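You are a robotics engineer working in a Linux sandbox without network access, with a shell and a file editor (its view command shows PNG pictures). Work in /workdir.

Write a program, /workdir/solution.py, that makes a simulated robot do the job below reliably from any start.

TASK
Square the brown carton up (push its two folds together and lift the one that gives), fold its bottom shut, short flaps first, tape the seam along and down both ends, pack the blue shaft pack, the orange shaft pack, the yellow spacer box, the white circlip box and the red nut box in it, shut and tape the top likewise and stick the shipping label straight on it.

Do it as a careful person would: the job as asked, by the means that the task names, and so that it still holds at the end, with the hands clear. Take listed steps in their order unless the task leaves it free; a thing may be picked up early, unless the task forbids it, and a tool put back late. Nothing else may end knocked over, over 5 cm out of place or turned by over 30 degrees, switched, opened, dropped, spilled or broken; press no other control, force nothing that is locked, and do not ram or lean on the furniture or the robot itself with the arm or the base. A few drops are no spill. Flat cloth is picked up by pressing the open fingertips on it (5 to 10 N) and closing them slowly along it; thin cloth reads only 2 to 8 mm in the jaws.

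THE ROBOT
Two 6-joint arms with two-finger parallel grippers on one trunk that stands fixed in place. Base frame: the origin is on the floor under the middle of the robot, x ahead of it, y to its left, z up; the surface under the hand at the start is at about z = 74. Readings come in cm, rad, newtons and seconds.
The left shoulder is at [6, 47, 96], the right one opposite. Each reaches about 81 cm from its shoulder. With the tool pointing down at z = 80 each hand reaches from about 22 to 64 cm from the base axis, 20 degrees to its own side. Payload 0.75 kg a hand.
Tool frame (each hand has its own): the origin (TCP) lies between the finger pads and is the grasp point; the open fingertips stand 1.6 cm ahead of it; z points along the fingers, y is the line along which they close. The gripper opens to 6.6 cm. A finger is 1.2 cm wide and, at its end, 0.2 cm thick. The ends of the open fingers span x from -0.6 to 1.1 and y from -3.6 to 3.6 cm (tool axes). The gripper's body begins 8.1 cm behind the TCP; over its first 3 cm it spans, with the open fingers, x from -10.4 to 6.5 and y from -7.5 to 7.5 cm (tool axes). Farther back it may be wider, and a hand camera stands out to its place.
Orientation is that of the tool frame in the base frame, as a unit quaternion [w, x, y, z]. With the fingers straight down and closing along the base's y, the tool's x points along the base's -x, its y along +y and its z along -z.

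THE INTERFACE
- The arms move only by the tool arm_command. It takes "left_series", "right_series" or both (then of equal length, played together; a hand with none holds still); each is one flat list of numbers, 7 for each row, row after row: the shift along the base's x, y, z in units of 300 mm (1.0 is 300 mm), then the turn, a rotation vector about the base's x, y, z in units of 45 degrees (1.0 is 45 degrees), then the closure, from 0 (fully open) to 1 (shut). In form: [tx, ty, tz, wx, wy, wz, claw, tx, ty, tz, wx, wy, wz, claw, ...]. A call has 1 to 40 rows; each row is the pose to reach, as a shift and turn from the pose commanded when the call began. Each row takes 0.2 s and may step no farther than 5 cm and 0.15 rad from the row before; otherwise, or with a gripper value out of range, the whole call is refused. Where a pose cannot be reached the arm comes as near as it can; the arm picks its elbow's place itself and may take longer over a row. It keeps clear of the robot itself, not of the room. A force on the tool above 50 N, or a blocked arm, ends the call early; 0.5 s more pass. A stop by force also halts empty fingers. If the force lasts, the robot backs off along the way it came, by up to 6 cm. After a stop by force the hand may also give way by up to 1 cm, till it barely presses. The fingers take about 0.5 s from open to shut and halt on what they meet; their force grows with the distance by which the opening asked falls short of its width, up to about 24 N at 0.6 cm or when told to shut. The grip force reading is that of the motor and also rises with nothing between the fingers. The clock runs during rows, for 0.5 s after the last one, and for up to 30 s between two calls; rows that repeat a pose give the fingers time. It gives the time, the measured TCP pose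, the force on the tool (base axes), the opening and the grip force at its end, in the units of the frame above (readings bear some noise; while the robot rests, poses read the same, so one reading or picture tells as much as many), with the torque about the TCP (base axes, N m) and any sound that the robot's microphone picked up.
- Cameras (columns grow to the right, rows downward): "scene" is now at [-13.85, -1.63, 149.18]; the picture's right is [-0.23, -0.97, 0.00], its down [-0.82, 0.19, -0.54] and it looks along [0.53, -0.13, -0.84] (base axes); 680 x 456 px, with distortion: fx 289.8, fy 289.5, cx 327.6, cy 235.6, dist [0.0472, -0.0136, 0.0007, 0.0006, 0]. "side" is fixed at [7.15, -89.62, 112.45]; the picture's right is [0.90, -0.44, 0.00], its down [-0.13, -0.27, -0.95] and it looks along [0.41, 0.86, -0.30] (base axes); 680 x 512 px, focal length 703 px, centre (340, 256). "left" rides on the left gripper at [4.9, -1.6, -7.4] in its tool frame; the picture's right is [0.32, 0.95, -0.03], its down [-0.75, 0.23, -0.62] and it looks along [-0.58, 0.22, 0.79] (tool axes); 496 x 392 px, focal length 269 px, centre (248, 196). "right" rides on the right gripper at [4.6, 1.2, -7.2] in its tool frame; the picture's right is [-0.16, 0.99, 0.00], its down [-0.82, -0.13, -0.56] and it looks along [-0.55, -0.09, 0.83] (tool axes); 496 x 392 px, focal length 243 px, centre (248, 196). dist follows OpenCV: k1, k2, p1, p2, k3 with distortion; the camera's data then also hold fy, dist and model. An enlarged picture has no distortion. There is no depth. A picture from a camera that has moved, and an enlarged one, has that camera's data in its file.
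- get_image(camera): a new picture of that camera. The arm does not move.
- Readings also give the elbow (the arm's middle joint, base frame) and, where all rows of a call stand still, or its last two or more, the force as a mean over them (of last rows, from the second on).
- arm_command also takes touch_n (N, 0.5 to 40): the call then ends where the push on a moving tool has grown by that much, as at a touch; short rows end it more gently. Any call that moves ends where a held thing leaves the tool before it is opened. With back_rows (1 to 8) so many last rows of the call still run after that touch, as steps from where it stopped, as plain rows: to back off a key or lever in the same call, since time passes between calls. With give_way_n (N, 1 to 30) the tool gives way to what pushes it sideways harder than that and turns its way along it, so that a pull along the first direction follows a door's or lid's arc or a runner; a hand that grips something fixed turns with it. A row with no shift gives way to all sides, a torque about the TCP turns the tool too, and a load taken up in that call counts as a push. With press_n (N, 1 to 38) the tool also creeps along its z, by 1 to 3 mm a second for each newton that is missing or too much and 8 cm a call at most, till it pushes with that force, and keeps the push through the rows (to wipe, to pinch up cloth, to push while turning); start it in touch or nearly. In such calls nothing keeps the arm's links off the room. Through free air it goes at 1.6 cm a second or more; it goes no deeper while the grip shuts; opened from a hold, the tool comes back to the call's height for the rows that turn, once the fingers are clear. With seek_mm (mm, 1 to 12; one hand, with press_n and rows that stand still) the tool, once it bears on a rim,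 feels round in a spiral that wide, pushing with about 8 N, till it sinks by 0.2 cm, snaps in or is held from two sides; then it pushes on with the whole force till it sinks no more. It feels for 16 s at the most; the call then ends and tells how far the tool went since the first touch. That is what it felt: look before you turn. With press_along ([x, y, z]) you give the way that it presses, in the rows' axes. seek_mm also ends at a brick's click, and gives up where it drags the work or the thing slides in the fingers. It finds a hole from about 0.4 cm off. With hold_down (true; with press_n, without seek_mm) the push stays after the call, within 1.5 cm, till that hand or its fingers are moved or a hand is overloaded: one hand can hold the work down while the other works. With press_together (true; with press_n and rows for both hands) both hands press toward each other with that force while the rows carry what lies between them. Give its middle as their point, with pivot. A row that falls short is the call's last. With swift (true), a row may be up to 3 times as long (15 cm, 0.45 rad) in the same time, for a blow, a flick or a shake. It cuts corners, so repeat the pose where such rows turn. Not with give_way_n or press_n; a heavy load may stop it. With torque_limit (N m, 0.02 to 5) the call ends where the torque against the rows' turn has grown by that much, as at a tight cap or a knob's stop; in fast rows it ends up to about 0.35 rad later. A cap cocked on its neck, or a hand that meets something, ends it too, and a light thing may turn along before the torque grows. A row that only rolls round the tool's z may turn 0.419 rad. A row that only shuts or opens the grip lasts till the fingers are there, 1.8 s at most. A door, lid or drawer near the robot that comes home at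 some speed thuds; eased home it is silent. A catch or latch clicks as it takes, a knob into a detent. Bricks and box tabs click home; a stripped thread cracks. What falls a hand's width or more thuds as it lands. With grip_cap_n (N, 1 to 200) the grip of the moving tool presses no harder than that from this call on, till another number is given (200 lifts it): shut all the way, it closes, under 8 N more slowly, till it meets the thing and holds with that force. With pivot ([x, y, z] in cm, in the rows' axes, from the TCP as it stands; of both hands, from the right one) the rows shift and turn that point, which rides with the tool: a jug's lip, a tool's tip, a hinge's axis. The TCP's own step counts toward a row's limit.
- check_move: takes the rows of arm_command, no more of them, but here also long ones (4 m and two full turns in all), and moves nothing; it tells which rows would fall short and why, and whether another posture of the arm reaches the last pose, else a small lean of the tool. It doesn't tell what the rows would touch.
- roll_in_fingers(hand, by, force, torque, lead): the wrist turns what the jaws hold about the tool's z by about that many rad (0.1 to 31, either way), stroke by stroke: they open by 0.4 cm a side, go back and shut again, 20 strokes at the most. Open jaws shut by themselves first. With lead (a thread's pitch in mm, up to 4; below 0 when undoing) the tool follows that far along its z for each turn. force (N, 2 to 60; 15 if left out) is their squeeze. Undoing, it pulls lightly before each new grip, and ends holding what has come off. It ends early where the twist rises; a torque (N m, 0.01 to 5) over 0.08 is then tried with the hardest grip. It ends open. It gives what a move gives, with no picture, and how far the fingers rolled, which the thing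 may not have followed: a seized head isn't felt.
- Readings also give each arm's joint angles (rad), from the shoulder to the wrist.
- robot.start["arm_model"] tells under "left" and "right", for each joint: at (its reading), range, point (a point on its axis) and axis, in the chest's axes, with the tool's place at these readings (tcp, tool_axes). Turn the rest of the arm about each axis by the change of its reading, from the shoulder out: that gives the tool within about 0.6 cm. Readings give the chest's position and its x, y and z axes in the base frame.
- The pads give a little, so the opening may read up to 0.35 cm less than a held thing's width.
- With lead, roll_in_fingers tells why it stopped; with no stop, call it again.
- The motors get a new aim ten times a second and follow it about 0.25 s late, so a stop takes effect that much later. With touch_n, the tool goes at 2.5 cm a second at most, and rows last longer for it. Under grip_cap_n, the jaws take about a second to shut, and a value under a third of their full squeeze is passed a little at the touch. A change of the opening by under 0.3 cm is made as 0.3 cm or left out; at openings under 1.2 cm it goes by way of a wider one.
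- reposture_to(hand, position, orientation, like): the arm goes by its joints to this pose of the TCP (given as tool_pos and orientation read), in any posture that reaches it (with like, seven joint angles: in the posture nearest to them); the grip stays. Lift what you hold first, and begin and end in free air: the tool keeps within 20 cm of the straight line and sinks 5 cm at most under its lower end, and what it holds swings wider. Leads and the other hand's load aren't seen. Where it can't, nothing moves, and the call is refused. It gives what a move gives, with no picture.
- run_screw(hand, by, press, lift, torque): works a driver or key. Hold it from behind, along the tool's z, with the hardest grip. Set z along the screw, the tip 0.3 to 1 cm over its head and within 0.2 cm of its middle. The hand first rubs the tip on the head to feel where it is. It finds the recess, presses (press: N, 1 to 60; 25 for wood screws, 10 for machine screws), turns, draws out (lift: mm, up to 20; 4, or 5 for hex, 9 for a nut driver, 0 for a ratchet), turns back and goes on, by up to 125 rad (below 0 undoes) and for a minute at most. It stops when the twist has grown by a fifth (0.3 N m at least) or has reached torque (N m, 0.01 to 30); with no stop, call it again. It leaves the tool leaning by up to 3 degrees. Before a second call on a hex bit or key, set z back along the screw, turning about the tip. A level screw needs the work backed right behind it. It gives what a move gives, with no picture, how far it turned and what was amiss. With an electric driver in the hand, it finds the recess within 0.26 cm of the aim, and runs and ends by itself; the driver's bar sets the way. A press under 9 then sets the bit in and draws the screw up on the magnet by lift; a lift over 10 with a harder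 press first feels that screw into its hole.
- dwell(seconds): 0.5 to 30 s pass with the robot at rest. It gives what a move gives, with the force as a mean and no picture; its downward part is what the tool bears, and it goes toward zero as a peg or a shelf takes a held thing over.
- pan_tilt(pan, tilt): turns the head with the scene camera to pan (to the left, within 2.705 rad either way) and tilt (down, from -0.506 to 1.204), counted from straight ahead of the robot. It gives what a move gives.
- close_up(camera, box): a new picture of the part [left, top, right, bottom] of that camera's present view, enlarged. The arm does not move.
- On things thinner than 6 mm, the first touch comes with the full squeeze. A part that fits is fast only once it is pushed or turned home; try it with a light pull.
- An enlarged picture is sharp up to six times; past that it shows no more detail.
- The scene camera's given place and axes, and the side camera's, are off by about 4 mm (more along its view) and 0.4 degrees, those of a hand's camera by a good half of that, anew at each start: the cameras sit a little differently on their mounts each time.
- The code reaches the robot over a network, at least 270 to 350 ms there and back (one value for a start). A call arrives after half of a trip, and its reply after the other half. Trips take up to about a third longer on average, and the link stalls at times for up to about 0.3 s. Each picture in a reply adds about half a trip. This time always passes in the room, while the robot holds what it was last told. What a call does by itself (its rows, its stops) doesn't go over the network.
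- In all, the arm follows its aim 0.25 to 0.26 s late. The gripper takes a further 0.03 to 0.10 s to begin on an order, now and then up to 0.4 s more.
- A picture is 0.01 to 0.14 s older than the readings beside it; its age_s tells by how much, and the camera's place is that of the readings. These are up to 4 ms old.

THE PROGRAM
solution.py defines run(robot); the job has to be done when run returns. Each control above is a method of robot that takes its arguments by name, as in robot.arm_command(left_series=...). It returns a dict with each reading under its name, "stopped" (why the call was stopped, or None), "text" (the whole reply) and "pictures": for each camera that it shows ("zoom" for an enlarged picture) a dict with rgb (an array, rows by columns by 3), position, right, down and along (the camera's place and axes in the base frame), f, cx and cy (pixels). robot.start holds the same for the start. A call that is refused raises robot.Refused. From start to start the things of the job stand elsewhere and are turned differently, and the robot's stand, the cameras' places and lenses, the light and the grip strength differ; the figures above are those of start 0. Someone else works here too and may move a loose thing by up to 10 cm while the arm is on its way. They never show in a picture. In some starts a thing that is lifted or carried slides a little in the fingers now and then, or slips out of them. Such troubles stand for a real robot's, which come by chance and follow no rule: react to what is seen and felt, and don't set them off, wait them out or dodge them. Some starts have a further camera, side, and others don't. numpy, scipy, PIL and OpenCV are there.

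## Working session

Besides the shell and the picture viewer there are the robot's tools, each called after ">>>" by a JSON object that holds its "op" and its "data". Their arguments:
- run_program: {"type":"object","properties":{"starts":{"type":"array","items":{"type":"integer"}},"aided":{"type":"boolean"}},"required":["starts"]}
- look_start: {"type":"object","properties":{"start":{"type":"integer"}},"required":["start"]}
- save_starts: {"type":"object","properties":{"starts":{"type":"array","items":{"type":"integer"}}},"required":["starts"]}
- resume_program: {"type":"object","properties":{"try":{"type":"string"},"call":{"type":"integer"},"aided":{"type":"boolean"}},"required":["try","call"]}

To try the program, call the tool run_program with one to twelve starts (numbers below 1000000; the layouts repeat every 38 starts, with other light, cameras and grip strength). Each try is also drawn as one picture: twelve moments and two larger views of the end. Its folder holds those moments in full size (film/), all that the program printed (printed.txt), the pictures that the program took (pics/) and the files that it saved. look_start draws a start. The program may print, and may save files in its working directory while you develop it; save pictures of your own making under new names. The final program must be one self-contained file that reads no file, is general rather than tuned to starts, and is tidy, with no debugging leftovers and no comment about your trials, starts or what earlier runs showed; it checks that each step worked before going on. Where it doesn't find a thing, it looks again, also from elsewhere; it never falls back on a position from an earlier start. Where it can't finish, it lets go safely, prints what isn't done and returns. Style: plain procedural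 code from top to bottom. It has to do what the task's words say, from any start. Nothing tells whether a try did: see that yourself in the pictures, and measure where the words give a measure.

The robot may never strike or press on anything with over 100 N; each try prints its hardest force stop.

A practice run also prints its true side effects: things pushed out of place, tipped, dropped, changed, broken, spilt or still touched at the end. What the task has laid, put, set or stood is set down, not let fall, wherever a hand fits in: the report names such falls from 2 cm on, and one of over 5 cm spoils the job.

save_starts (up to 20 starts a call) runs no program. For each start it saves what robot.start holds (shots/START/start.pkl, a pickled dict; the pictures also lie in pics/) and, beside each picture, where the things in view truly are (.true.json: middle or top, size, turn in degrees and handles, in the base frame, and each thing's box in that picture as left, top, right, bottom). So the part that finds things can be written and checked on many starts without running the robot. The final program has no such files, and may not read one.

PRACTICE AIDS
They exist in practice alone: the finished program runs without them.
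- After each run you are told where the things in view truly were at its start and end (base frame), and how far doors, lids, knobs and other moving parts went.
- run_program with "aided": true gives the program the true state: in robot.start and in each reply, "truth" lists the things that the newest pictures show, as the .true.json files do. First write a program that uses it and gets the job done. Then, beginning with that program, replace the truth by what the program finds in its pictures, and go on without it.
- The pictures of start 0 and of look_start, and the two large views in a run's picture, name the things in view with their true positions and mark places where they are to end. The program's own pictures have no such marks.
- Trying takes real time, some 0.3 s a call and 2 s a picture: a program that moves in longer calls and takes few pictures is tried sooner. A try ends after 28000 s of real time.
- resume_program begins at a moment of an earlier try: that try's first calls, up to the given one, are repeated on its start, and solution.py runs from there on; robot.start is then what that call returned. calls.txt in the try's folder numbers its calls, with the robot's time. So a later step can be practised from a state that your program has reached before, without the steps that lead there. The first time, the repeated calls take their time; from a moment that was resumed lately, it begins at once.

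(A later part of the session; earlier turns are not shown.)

```bash
cd /workdir; wc -l prog/*.py; cat prog/a_core.py
```

```text
   550 prog/a_core.py
    54 prog/b_look.py
   122 prog/c_outline.py
   185 prog/d_things.py
    93 prog/dev.py
   178 prog/e_calibrate.py
   224 prog/f_square.py
    98 prog/g_carry.py
    95 prog/h_shut.py
   115 prog/i_take.py
   120 prog/j_tape.py
    48 prog/k_flip.py
   318 prog/l_pack.py
   108 prog/m_label.py
    68 prog/n_run.py
  2376 total
"""Squares a carton up, shuts and tapes its bottom, packs it, shuts and tapes its top, and labels it.

Lengths are in cm, forces in newtons and angles in degrees, but joint angles in rad.
A hand's pose is (point between the fingertips, tool axes as columns, opening).
A carton's axes are u (along it, toward the right arm), w (across it, away from the robot) and Z.
"""
import functools
import heapq
import itertools
import re

import cv2
import numpy as np
from scipy.optimize import least_squares
from scipy.spatial import cKDTree
from scipy.spatial.transform import Rotation

X, Y, Z = np.eye(3)
FLAT = np.array([1.0, 1.0, 0.0])
CUBE = np.array(list(itertools.product((-1.0, 1.0), repeat=3)))
HANDS = ("left", "right")
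OTHER = {"left": "right", "right": "left"}
SIDE = {"left": 1.0, "right": -1.0}

link = {}     # the robot and its latest readings
arms = {}     # for each hand: where it was sent, how it is calibrated and what it holds
world = {}    # what has been found out about the workplace
things = {}   # where each thing was last seen, as a block: (middle, axes, half sizes)
solids = {}   # what the arms keep clear of: name -> list of blocks


class Trouble(Exception):
    """A step did not work out."""


# ------------------------------------------------------------------ geometry

def unit(v):
    return np.asarray(v, float) / np.linalg.norm(v, axis=-1, keepdims=True)


def length(v):
    return np.linalg.norm(v, axis=-1)


def cos_sin(angle):
    return np.cos(np.radians(angle)), np.sin(np.radians(angle))


def matrix_of(rotation_vector):
    return Rotation.from_rotvec(rotation_vector).as_matrix()


def vector_of(rotation_matrix):
    return Rotation.from_matrix(rotation_matrix).as_rotvec()


def turn(axis, angle):
    return matrix_of(unit(axis) * np.radians(angle))


def angle_between(a, b):
    """Angle in rad between two sets of axes."""
    return np.arccos(np.clip(((a * b).sum((-1, -2)) - 1) / 2, -1, 1))


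def heading(yaw):
    return np.array([*cos_sin(yaw), 0.0])


def yaw_of(direction):
    return np.degrees(np.arctan2(direction[1], direction[0]))


def corners_of(middle, axes, half):
    return middle + CUBE * half @ axes.T


def in_frame(frame, tip, fingers, opening):
    """A pose that is given in the own frame of a thing."""
    return frame[0] + frame[1] @ tip, frame[1] @ fingers, opening


def lean(toward, angle):
    """Straight down, swung toward a level direction."""
    c, s = cos_sin(angle)
    return s * unit(toward) - c * Z


def tool(z, x=None, y=None):
    """Tool axes with the fingers along z and with x or y as near as can be to the one given."""
    z = unit(z)
    x = unit(np.cross(y, z) if x is None else x - z * (z @ x))
    return np.column_stack([x, np.cross(z, x), z])


# ------------------------------------------------------------------ the arms' model

UPPER_ARM, FOREARM, ELBOW_KINK = 30.59, 30.0, 0.196
TCP_TO_TIP = np.array([0.25, 0.0, 1.6])
WRIST_TO_TIP = TCP_TO_TIP + 19.97 * Z
FULL_OPENING = 6.6
JOINT_LOW = np.array([-3.054, -1.815, 0.58, -3.054, -1.832, -3.054])
JOINT_HIGH = np.array([3.054, 1.221, 3.0, 3.054, 2.199, 3.054])
JOINT_STIFFNESS = np.array([200.0, 250.0, 420.0, 110.0, 200.0, 20.0])
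LOAD_FRICTION = np.array([0, 0.52, 0, 0, 0, 0])
AS_BUILT = np.zeros(11)   # a calibration: six joint offsets, the shoulder's shift and its tilt

# Balls (x, y, z from the fingertips, radius) that fill a finger and the rest of the hand.
FINGER_BALLS = np.array([[0, 0.2, -0.4, 0.45], [0, 0.6, -2.6, 1.0], [-0.2, 1.1, -5.2, 1.7], [-0.2, 1.2, -7.8, 2.2]])
HAND_BALLS = np.array([[x, y, -11.0, 1.35] for x in (-2.2, 1.8) for y in (-6.2, -2.1, 2.1, 6.2)]
                      + [[4.6, -1.2, -9.6, 1.6], [4.6, 1.2, -9.6, 1.6], [-9.3, 0, -13.2, 3.0], [-4.5, 0, -15.5, 3.0],
                         [0, 0, -14.5, 3.3], [0, 0, -18.0, 3.3], [0, 0, -21.6, 3.5]])
FOREARM_BALLS = np.array([[0.22, 5.0], [0.45, 3.5], [0.65, 3.0], [0.82, 3.0], [1.0, 4.0]])   # share of the way to the elbow, radius


def shoulder(hand):
    return np.array([6.0, 47.0 * SIDE[hand], 96.0])


def joint_turn(axis, angles):
    i, j = (axis + 1) % 3, (axis + 2) % 3
    m = np.zeros(np.shape(angles) + (3, 3))
    m[..., axis, axis] = 1
    m[..., i, i] = m[..., j, j] = np.cos(angles)
    m[..., j, i] = np.sin(angles)
    m[..., i, j] = -m[..., j, i]
    return m


def arm_points(hand, joints, calibration=None):
    """Fingertip point, tool axes, wrist and elbow for one posture or for rows of postures."""
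    cal = arms[hand]["calibration"] if calibration is None else calibration
    q = np.moveaxis(joints + cal[:6], -1, 0)
    waist = matrix_of([cal[9], cal[10], 0]) @ joint_turn(2, -SIDE[hand] * q[0])
    elbow = shoulder(hand) + cal[6:9] + (waist @ joint_turn(1, q[1] + ELBOW_KINK))[..., 2] * UPPER_ARM
    forearm = waist @ joint_turn(1, q[1] + q[2])
    wrist = elbow + forearm[..., 2] * FOREARM
    axes = forearm @ joint_turn(2, -SIDE[hand] * q[3]) @ joint_turn(1, q[4]) @ joint_turn(2, -SIDE[hand] * q[5])
    return wrist + axes @ WRIST_TO_TIP, axes, wrist, elbow


def postures_for(hand, tips, axes):
    """Both wrist postures for each of n poses (n, 2, 6); too far a pose gives a straight elbow."""
    cal, sign = arms[hand]["calibration"], -SIDE[hand]
    base = matrix_of([cal[9], cal[10], 0])
    out = (tips - axes @ WRIST_TO_TIP - shoulder(hand) - cal[6:9]) @ base
    reach = np.clip(length(out), 1.0, UPPER_ARM + FOREARM - 1e-6)
    azimuth, slope = np.arctan2(out[:, 1], out[:, 0]), np.arctan2(length(out[:, :2]), out[:, 2])
    upper = slope - np.arccos((UPPER_ARM ** 2 + reach ** 2 - FOREARM ** 2) / (2 * UPPER_ARM * reach)) - ELBOW_KINK
    fore = slope + np.arccos((FOREARM ** 2 + reach ** 2 - UPPER_ARM ** 2) / (2 * FOREARM * reach))
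    m = np.swapaxes(base @ joint_turn(2, azimuth) @ joint_turn(1, fore), 1, 2) @ axes
    both = [[sign * azimuth, upper, fore - upper, sign * np.arctan2(flip * m[:, 1, 2], flip * m[:, 0, 2]),
             flip * np.arccos(np.clip(m[:, 2, 2], -1, 1)), sign * np.arctan2(flip * m[:, 2, 1], -flip * m[:, 2, 0])]
            for flip in (1, -1)]
    return (np.moveaxis(np.array(both), -1, 0) - cal[:6] + np.pi) % (2 * np.pi) - np.pi


def joint_margin(joints):
    return np.minimum(joints - JOINT_LOW, JOINT_HIGH - joints).min(-1)


def point_rates(hand, joints, offset):
    """A point that rides on the tool, and how far it goes per rad of each joint (n, 3, 6)."""
    tips, axes = arm_points(hand, joints[:, None] + 1e-5 * np.eye(7, 6))[:2]
    points = tips + axes @ offset
    return points[:, 6], np.swapaxes(points[:, :6] - points[:, 6:], 1, 2) / 1e-5


def arm_balls(hand, joints, opening, loaded=True):
    """Middles (n, k, 3) and radii (k) of balls that fill the hand, what it holds and the forearm."""
    tips, axes, wrist, elbow = arm_points(hand, joints)
    balls = np.vstack([FINGER_BALLS, FINGER_BALLS * [1, -1, 1, 1], HAND_BALLS] + [arms[hand]["load"]] * loaded)
    spread = np.outer(np.r_[[0.5] * 4, [-0.5] * 4, np.zeros(len(balls) - 8)], Y)
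    on_hand = tips[:, None] + (balls[:, :3] + np.reshape(opening, (-1, 1, 1)) * spread) @ np.swapaxes(axes, 1, 2)
    on_forearm = wrist[:, None] + FOREARM_BALLS[:, :1] * (elbow - wrist)[:, None]
    return np.concatenate([on_hand, on_forearm], 1), np.r_[balls[:, 3], FOREARM_BALLS[:, 1]]


def gap_to(points, blocks):
    """How far each point is from the nearest of the blocks; below zero inside."""
    if not blocks:
        return np.full(np.shape(points)[:-1], np.inf)
    middles, axes, halves = (np.array(part, float) for part in zip(*blocks))
    beyond = np.abs(np.swapaxes(axes, 1, 2) @ (np.reshape(points, (-1, 3)).T - middles[..., None])) - halves[..., None]
    return (np.sqrt((np.maximum(beyond, 0) ** 2).sum(1)) + np.minimum(beyond.max(1), 0)).min(0).reshape(np.shape(points)[:-1])


def all_but(*names):
    return [block for name in solids if name not in names for block in solids[name]]


def strength_to_spare(hand, tips, axes, weight):
    """How many kg cm more the shoulder could raise."""
    tips = tips - shoulder(hand)
    wrist = tips - axes @ WRIST_TO_TIP
    elbow_out = length(wrist * FLAT) / 2 - wrist[..., 2] * np.sqrt(np.abs((UPPER_ARM / length(wrist)) ** 2 - 0.25))
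    return arms[hand]["strength"] - 0.83 * elbow_out - length((0.89 * wrist + (0.36 + 0.136 * weight) * tips) * FLAT)


def clearance(hand, joints, opening, ignore=()):
    """For each posture, the least gap between the arm and the table, the robot and all solids."""
    points, radii = arm_balls(hand, joints, opening)
    x, y, z = np.moveaxis(points, -1, 0)
    platform = np.hypot(np.maximum(x - 18, 0), np.maximum(z - 83.5, 0))
    turrets = np.hypot(np.maximum(np.hypot(x - 6, np.abs(y) - 47) - 8.7, 0), np.maximum(z - 98, 0))
    gaps = [platform - 1.2, turrets - 1.2, gap_to(points, all_but(*ignore))]
    if "table" not in ignore:
        gaps.append(z - world["table"])
    if OTHER[hand] not in ignore:
        other = arms[OTHER[hand]]
        others, other_radii = arm_balls(OTHER[hand], other["joints"][None], other["opening"])
        squares = (points ** 2).sum(-1)[..., None] + (others[0] ** 2).sum(-1) - 2 * points @ others[0].T
        gaps.append((np.sqrt(np.abs(squares)) - other_radii).min(-1))
    return (np.min(gaps, 0) - radii).min(-1)


def strength_along(hand, joints):
    """The least strength that the shoulder has to spare wherever it rises on a way. Its friction helps it to hold and to lower far more."""
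    rising = joints[1:][np.diff(joints[:, 1]) < -0.002]
    return strength_to_spare(hand, *arm_points(hand, rising)[:2], arms[hand]["weight"]).min(initial=99)


# ------------------------------------------------------------------ talking to the robot

def ask(control, **arguments):
    reply = getattr(link["robot"], control)(**arguments)
    dev_reply(control, reply)  # dev
    if "left_tool_pos" in reply:
        link["readings"] = {key: value for key, value in reply.items() if key.startswith(HANDS)}
    return reply


def reading(hand, name):
    return np.array(link["readings"][f"{hand}_{name}"], float)


def joints_now(hand):
    return np.delete(reading(hand, "joint angles"), 2)


def pose_now(hand):
    return arm_points(hand, joints_now(hand))[:2]


def pose_sent(hand):
    return (*arm_points(hand, arms[hand]["joints"])[:2], arms[hand]["opening"])


def as_command(hand, joints):
    """The TCP pose that the robot has to be told in order to aim its motors at these joint angles."""
    tips, axes = arm_points(hand, joints, AS_BUILT)[:2]
    return tips - axes @ TCP_TO_TIP, axes


def joint_lag(hand, joints, way):
    """How far weight and friction leave each joint from its aim, by the way (-1 to 1) that it last turned."""
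    levers = -point_rates(hand, np.atleast_2d(joints), -15 * Z)[1][:, 2].reshape(joints.shape)
    falling = [3.5, 4.2, 11.6, 5.7, 6.4, 3.3] + levers * [0, 0.86, 0.12, 1.3, 0.6, 0]
    rising = [-3.9, -9.3, -7.7, -4.4, -4.6, -4.3] + levers * [0, 0.27, 0.13, 1.2, 0.5, 0]
    return (falling * (1 - way) + rising * (1 + way)) / 2000


def restate_command(hand):
    """Makes the commanded pose known exactly, as it is not after a stop. The hand must be in free air."""
    arm = arms[hand]
    aim = arm["joints"] - joint_lag(hand, arm["joints"], arm["way"])
    point, axes = as_command(hand, aim)
    try:
        reply = ask("reposture_to", hand=hand, position=point.tolist(), like=np.insert(aim, 2, 0).tolist(),
                    orientation=np.roll(Rotation.from_matrix(axes).as_quat(), 1).tolist())
    except link["robot"].Refused:
        return
    if reply["stopped"]:
        take_stock(hand)
    else:
        arm.update(command=(point, axes), exact=True)


def take_stock(hand):
    """After a stop the arm is told to stay where it is."""
    joints, way = joints_now(hand), np.zeros(6)
    arms[hand].update(joints=joints, way=way, push=np.zeros(3), exact=False,
                      command=as_command(hand, joints - joint_lag(hand, joints, way)))


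def between(rows, places):
    """Rows read off at fractional row numbers."""
    low = np.minimum(places.astype(int), len(rows) - 2)
    share = (places - low).reshape((-1,) + (1,) * (rows.ndim - 1))
    return rows[low] * (1 - share) + rows[low + 1] * share


def split_steps(sizes):
    """Fractional row numbers that cut each step into as many parts as its size asks for."""
    return np.concatenate([[0.0]] + [k + np.arange(1, n + 1) / n for k, n in enumerate(sizes.astype(int) + 1)])


def keep_point_straight(hand, joints, places):
    """In-between postures whose first three joints keep the hand's working point on its straight line."""
    offset = arms[hand]["working point"]
    wanted = between(point_rates(hand, joints, offset)[0], places)
    joints = between(joints, places)
    for _ in range(5):
        points, rates = point_rates(hand, joints, offset)
        rates_t = np.swapaxes(rates[..., :3], 1, 2)
        joints[:, :3] += np.linalg.solve(rates_t @ rates[..., :3] + np.eye(3), rates_t @ (wanted - points)[..., None])[..., 0]
    return joints


def motor_rows(hand, joints, openings, push):
    """Rows of: motor aims, joints, ways of turning, push and opening."""
    arm = arms[hand]
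    ways = [arm["way"]]
    for change in np.diff(joints, axis=0):
        ways.append(np.clip(ways[-1] + change / 0.003, -1, 1))
    pushes = np.linspace(arm["push"], arm["push"] if push is None else push, len(joints))
    torques = arm["weight"] * point_rates(hand, joints, arm["weight point"])[1][:, 2] * (1 - LOAD_FRICTION * ways)
    torques += np.einsum("ni,nij->nj", pushes, point_rates(hand, joints, arm["working point"])[1])
    bend = torques / 100 / JOINT_STIFFNESS
    return np.column_stack([joints - joint_lag(hand, joints, np.array(ways)) + bend, joints, ways, pushes, openings])


def follow(paths, push=None, **options):
    """Takes the arms along {hand: (rows of joints, openings)}, which begin where they stand.

    push is {hand: force}: what the hand is to exert by the end, and from then on.
    """
    places = split_steps(np.max([np.abs(np.diff(joints, axis=0)).max(1) for joints, _ in paths.values()], 0) / 0.13)
    rows = {hand: motor_rows(hand, keep_point_straight(hand, joints, places), between(openings, places), (push or {}).get(hand))
            for hand, (joints, openings) in paths.items()}
    sizes = []
    for hand in paths:
        points, axes = as_command(hand, rows[hand][:, :6])
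        points[0], axes[0] = arms[hand]["command"]
        sizes += [length(np.diff(points, axis=0)) / 4.6, angle_between(axes[1:], axes[:-1]) / 0.14]
    places = split_steps(np.max(sizes, 0))[1:]
    rows = {hand: between(rows[hand], places) for hand in paths}
    done = 0
    while done < len(places):
        commands = {hand: as_command(hand, rows[hand][done:done + 40, :6]) for hand in paths}
        near = np.all([angle_between(commands[hand][1], arms[hand]["command"][1]) < 2.9 for hand in paths], 0)
        count = len(near) if near.all() else int(near.argmin())
        series = {}
        for hand, (points, axes) in commands.items():
            point, start = arms[hand]["command"]
            closure = np.clip(1 - rows[hand][done:done + 40, 21] / FULL_OPENING, 0, 1)
            table = np.column_stack([(points - point) / 30, vector_of(axes @ start.T) / (np.pi / 4), closure])
            series[f"{hand}_series"] = table[:count].ravel().tolist()
        reply = ask("arm_command", **series, **options)
        stop = reply["stopped"] or ("a pose was out of reach" if "out of reach" in reply["text"] else "")
        count = min([count] + [int(row) for row in re.findall(r"in row (\d+)", stop)])
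        done += count
        for hand, (points, axes) in commands.items():
            row = rows[hand][done - 1]
            arms[hand].update(command=(points[count - 1], axes[count - 1]), joints=row[6:12], way=row[12:18], push=row[18:21], opening=row[21])
            dev_moved(hand, row, stop, options)  # dev
            if stop:
                take_stock(hand)
        if "left the tool" in stop and not any(arms[hand]["holds"] and f"{hand} hand" in stop for hand in paths):
            rest = {hand: (np.vstack([arms[hand]["joints"], rows[hand][done - 1:, 6:12]]),
                           np.r_[arms[hand]["opening"], rows[hand][done - 1:, 21]]) for hand in paths}
            return follow(rest, {hand: rows[hand][-1, 18:21] for hand in paths}, **options)
        if stop:
            raise Trouble(stop)


# ------------------------------------------------------------------ moving

def waypoints(routes, step=2.0, swing=7.0):
    """Cuts {hand: poses} into equally many short steps: {hand: (points, axes, openings)}."""
    counts = [max(max(length(poses[k + 1][0] - poses[k][0]) / step, np.degrees(angle_between(poses[k + 1][1], poses[k][1])) / swing)
                  for poses in routes.values()) for k in range(len(next(iter(routes.values()))) - 1)]
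    places = split_steps(np.array(counts) * 0.999)
    low = np.minimum(places.astype(int), len(counts) - 1)
    cut = {}
    for hand, poses in routes.items():
        points, axes, openings = (np.array(part, float) for part in zip(*poses))
        turns = vector_of(axes[1:] @ np.swapaxes(axes[:-1], 1, 2))
        cut[hand] = (between(points, places), matrix_of(turns[low] * (places - low)[:, None]) @ axes[low], between(openings, places))
    return cut


def joint_path(hand, points, axes, start=None, slack=6.0):
    """The smoothest rows of joints through the waypoints, or None.

    The wrist may change over to its other posture where that turns the tool off its course by less than slack.
    """
    options = postures_for(hand, points, axes)
    margins = joint_margin(options)
    unfit = np.where(margins < 0.015, np.inf, np.maximum(0.15 - margins, 0))
    if np.isinf(unfit[1:].min(1)).any():
        return None
    before, after = options[:-1, :, None], options[1:, None]
    halfway = arm_points(hand, (before + after) / 2)[1]
    off = np.degrees(angle_between(halfway, axes[:-1, None, None]) + angle_between(halfway, axes[1:, None, None])
                     - angle_between(axes[:-1], axes[1:])[:, None, None]) / 2
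    steps = np.where(off > slack, np.inf, np.abs(after - before).sum(-1) + 0.2 * off)
    if start is None:
        total = unfit[0] + 0.2 * np.abs(options[0] - arms[hand]["joints"]).sum(-1)
    else:
        total = np.where(np.arange(2) == np.abs(options[0] - start).sum(-1).argmin(), 0.0, np.inf)
    came_from = []
    for k in range(len(steps)):
        sums = total[:, None] + steps[k]
        came_from.append(sums.argmin(0))
        total = sums.min(0) + unfit[k + 1]
    if np.isinf(total.min()):
        return None
    choices = [total.argmin()]
    for origin in came_from[::-1]:
        choices.append(origin[choices[-1]])
    joints = options[np.arange(len(options)), choices[::-1]]
    if start is not None:
        joints[0] = start
    return joints


def room_along(hand, poses, ignore=(), slack=6.0):
    """The least gap that the arm would have, to things or to its joints' ends, on straight lines through the poses; -99 if it cannot follow them."""
    points, axes, openings = waypoints({hand: poses + poses[-1:]}, 3.0, 10.0)[hand]
    joints = joint_path(hand, points, axes, slack=slack)
    return -99.0 if joints is None else np.minimum(clearance(hand, joints, openings, ignore), 12 * joint_margin(joints) - 0.5).min()


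def most_room(hand, options, route, ignore=(), enough=1.5):
    """The first of the options whose route(*option) leaves the arm enough room, or else the one that leaves most: (room, option)."""
    rooms = []
    for option in options:
        rooms.append((room_along(hand, route(*option), ignore), option))
        if rooms[-1][0] >= enough:
            break
    return max(rooms, key=lambda pair: pair[0])


def roomiest(hand, options, route, ignore=()):
    room, option = most_room(hand, options, route, ignore)
    note("roomiest", hand, room, option)  # dev
    if room < -1:
        raise Trouble(f"the {hand} hand has no room")
    return option


def move(step=2.0, swing=7.0, hold=0, slack=6.0, push=None, options=None, **goals):
    """Straight moves of one hand or both through lists of poses, step cm and swing degrees to a row at most."""
    routes = {hand: [pose_sent(hand)] + poses for hand, poses in goals.items()}
    longest = max(map(len, routes.values())) + hold
    cut = waypoints({hand: poses + poses[-1:] * (longest - len(poses)) for hand, poses in routes.items()}, step, swing)
    paths = {hand: (joint_path(hand, points, axes, arms[hand]["joints"], slack), openings) for hand, (points, axes, openings) in cut.items()}
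    for hand, (joints, _) in paths.items():
        if joints is None:
            dev_unreachable(hand, cut[hand])  # dev
            raise Trouble(f"the {hand} arm does not reach")
    follow(paths, push, **(options or {}))


def shifted(hand, shift, opening=None):
    """The pose that a hand was sent to, shifted."""
    point, axes, present = pose_sent(hand)
    return point + shift, axes, present if opening is None else opening


def set_jaws(opening, hands, squeeze=200):
    rows = 5 if squeeze < 24 else 3
    move(hold=rows, options={"grip_cap_n": squeeze}, **{hand: [shifted(hand, 0, opening)] for hand in hands})


def exert(**pushes):
    """Lets hands that touch something push on it with these forces."""
    move(hold=4, push=pushes, **{hand: [pose_sent(hand)] for hand in pushes})


def joint_line(corners):
    corners = np.array(corners)
    return between(corners, split_steps(np.abs(np.diff(corners, axis=0) * [1.5, 1.5, 1.2, 1, 1, 1]).max(1) / 0.12))


def raised(hand, joints, up, back):
    """A posture with the wrist higher and nearer to the shoulder, and the hand turned much as before."""
    tip, axes, wrist, _ = arm_points(hand, joints)
    options = postures_for(hand, (tip + up * Z - back * unit((wrist - shoulder(hand)) * FLAT))[None], axes[None])[0]
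    return np.clip(options[np.abs(options - joints).sum(1).argmin()], JOINT_LOW + 0.05, JOINT_HIGH - 0.05)


def travel_to_posture(hand, goal, opening):
    """Goes through free air to a posture, by way of one or two higher ones where something is in between."""
    arm = arms[hand]
    start, widest = arm["joints"], max(opening, arm["opening"])
    if np.allclose(start, goal, atol=1e-3) and opening == arm["opening"]:
        return
    ends = clearance(hand, np.array([start, goal]), widest)
    if not arm["exact"] and ends[0] > 2.5:
        restate_command(hand)
    chance = np.random.default_rng(0)
    candidates = [[start, goal]]
    for size in np.linspace(6, 30, 150):
        first, second = (raised(hand, end, *chance.uniform([0, -0.3], 1) * size) for end in (start, goal))
        middle = raised(hand, start + (goal - start) * chance.uniform(0, 1, 6), *chance.uniform([0, -0.5], 1) * size)
        candidates += [[start, middle, goal], [start, first, second, goal], [start, first, middle, second, goal]]
    candidates.sort(key=lambda corners: np.abs(np.diff(corners, axis=0)).max(1).sum())
    for wanted in (3.0, 1.2):
        for corners in candidates:
            joints = joint_line(corners)
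            rows = np.arange(len(joints))
            needed = np.minimum(wanted, np.minimum(ends[0] + 0.4 * rows, ends[1] + 0.4 * rows[::-1]) - 0.6)
            gaps = clearance(hand, joints, widest)
            if (gaps >= needed).all() and (not arm["weight"] or strength_along(hand, joints) > 3 * wanted - 9):
                strides = length(np.diff(arm_points(hand, joints)[0], axis=0))
                joints = between(joints, split_steps(strides / np.maximum(np.minimum(gaps[:-1], gaps[1:]) / 2, 1.5)))
                openings = np.interp(np.arange(len(joints)), [0, min(4, len(joints) - 1)], [arm["opening"], opening])
                follow({hand: (joints, openings)})
                if not arm["exact"] or np.abs(joints_now(hand) - goal).max() > 0.5:
                    restate_command(hand)
                return
    note("no way", hand, start, goal, ends)  # dev
    raise Trouble(f"the {hand} arm finds no free way")


def travel(hand, poses, slack=6.0):
    """Goes through free air to the first pose, in a posture from which the others can be followed."""
    points, axes, _ = waypoints({hand: poses + poses[-1:]}, 3.0, 10.0)[hand]
    joints = joint_path(hand, points, axes, slack=slack)
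    if joints is None:
        dev_unreachable(hand, (points, axes))  # dev
        raise Trouble(f"the {hand} arm does not reach")
    travel_to_posture(hand, joints[0], poses[0][2])


def park(hand):
    """Takes an arm out of the scene camera's view of the table."""
    travel_to_posture(hand, np.array([-0.25, -0.5, 1.75, 0.0, 1.3, 0.0]), arms[hand]["opening"])


def let_go_of_load(hand):
    arms[hand].update({"holds": None, "load": np.zeros((0, 4)), "working point": np.zeros(3), "weight point": np.zeros(3), "weight": 0.0})


def wake_up(robot):
    for table in (link, arms, world, things, solids):
        table.clear()
    link.update(robot=robot, readings={key: value for key, value in robot.start.items() if key.startswith(HANDS)})
    world.update({"table": 74.0, "table felt": False, "camera": np.zeros(6), "casts": {}, "packed": {}, "corner angle": 2.0,
                  "upper flaps": OPEN, "lower flaps": OPEN})
    for hand in HANDS:
        arms[hand] = {"calibration": AS_BUILT, "opening": FULL_OPENING, "strength": 126.0}
        let_go_of_load(hand)
        take_stock(hand)
        restate_command(hand)
    for hand in HANDS:
        park(hand)
```

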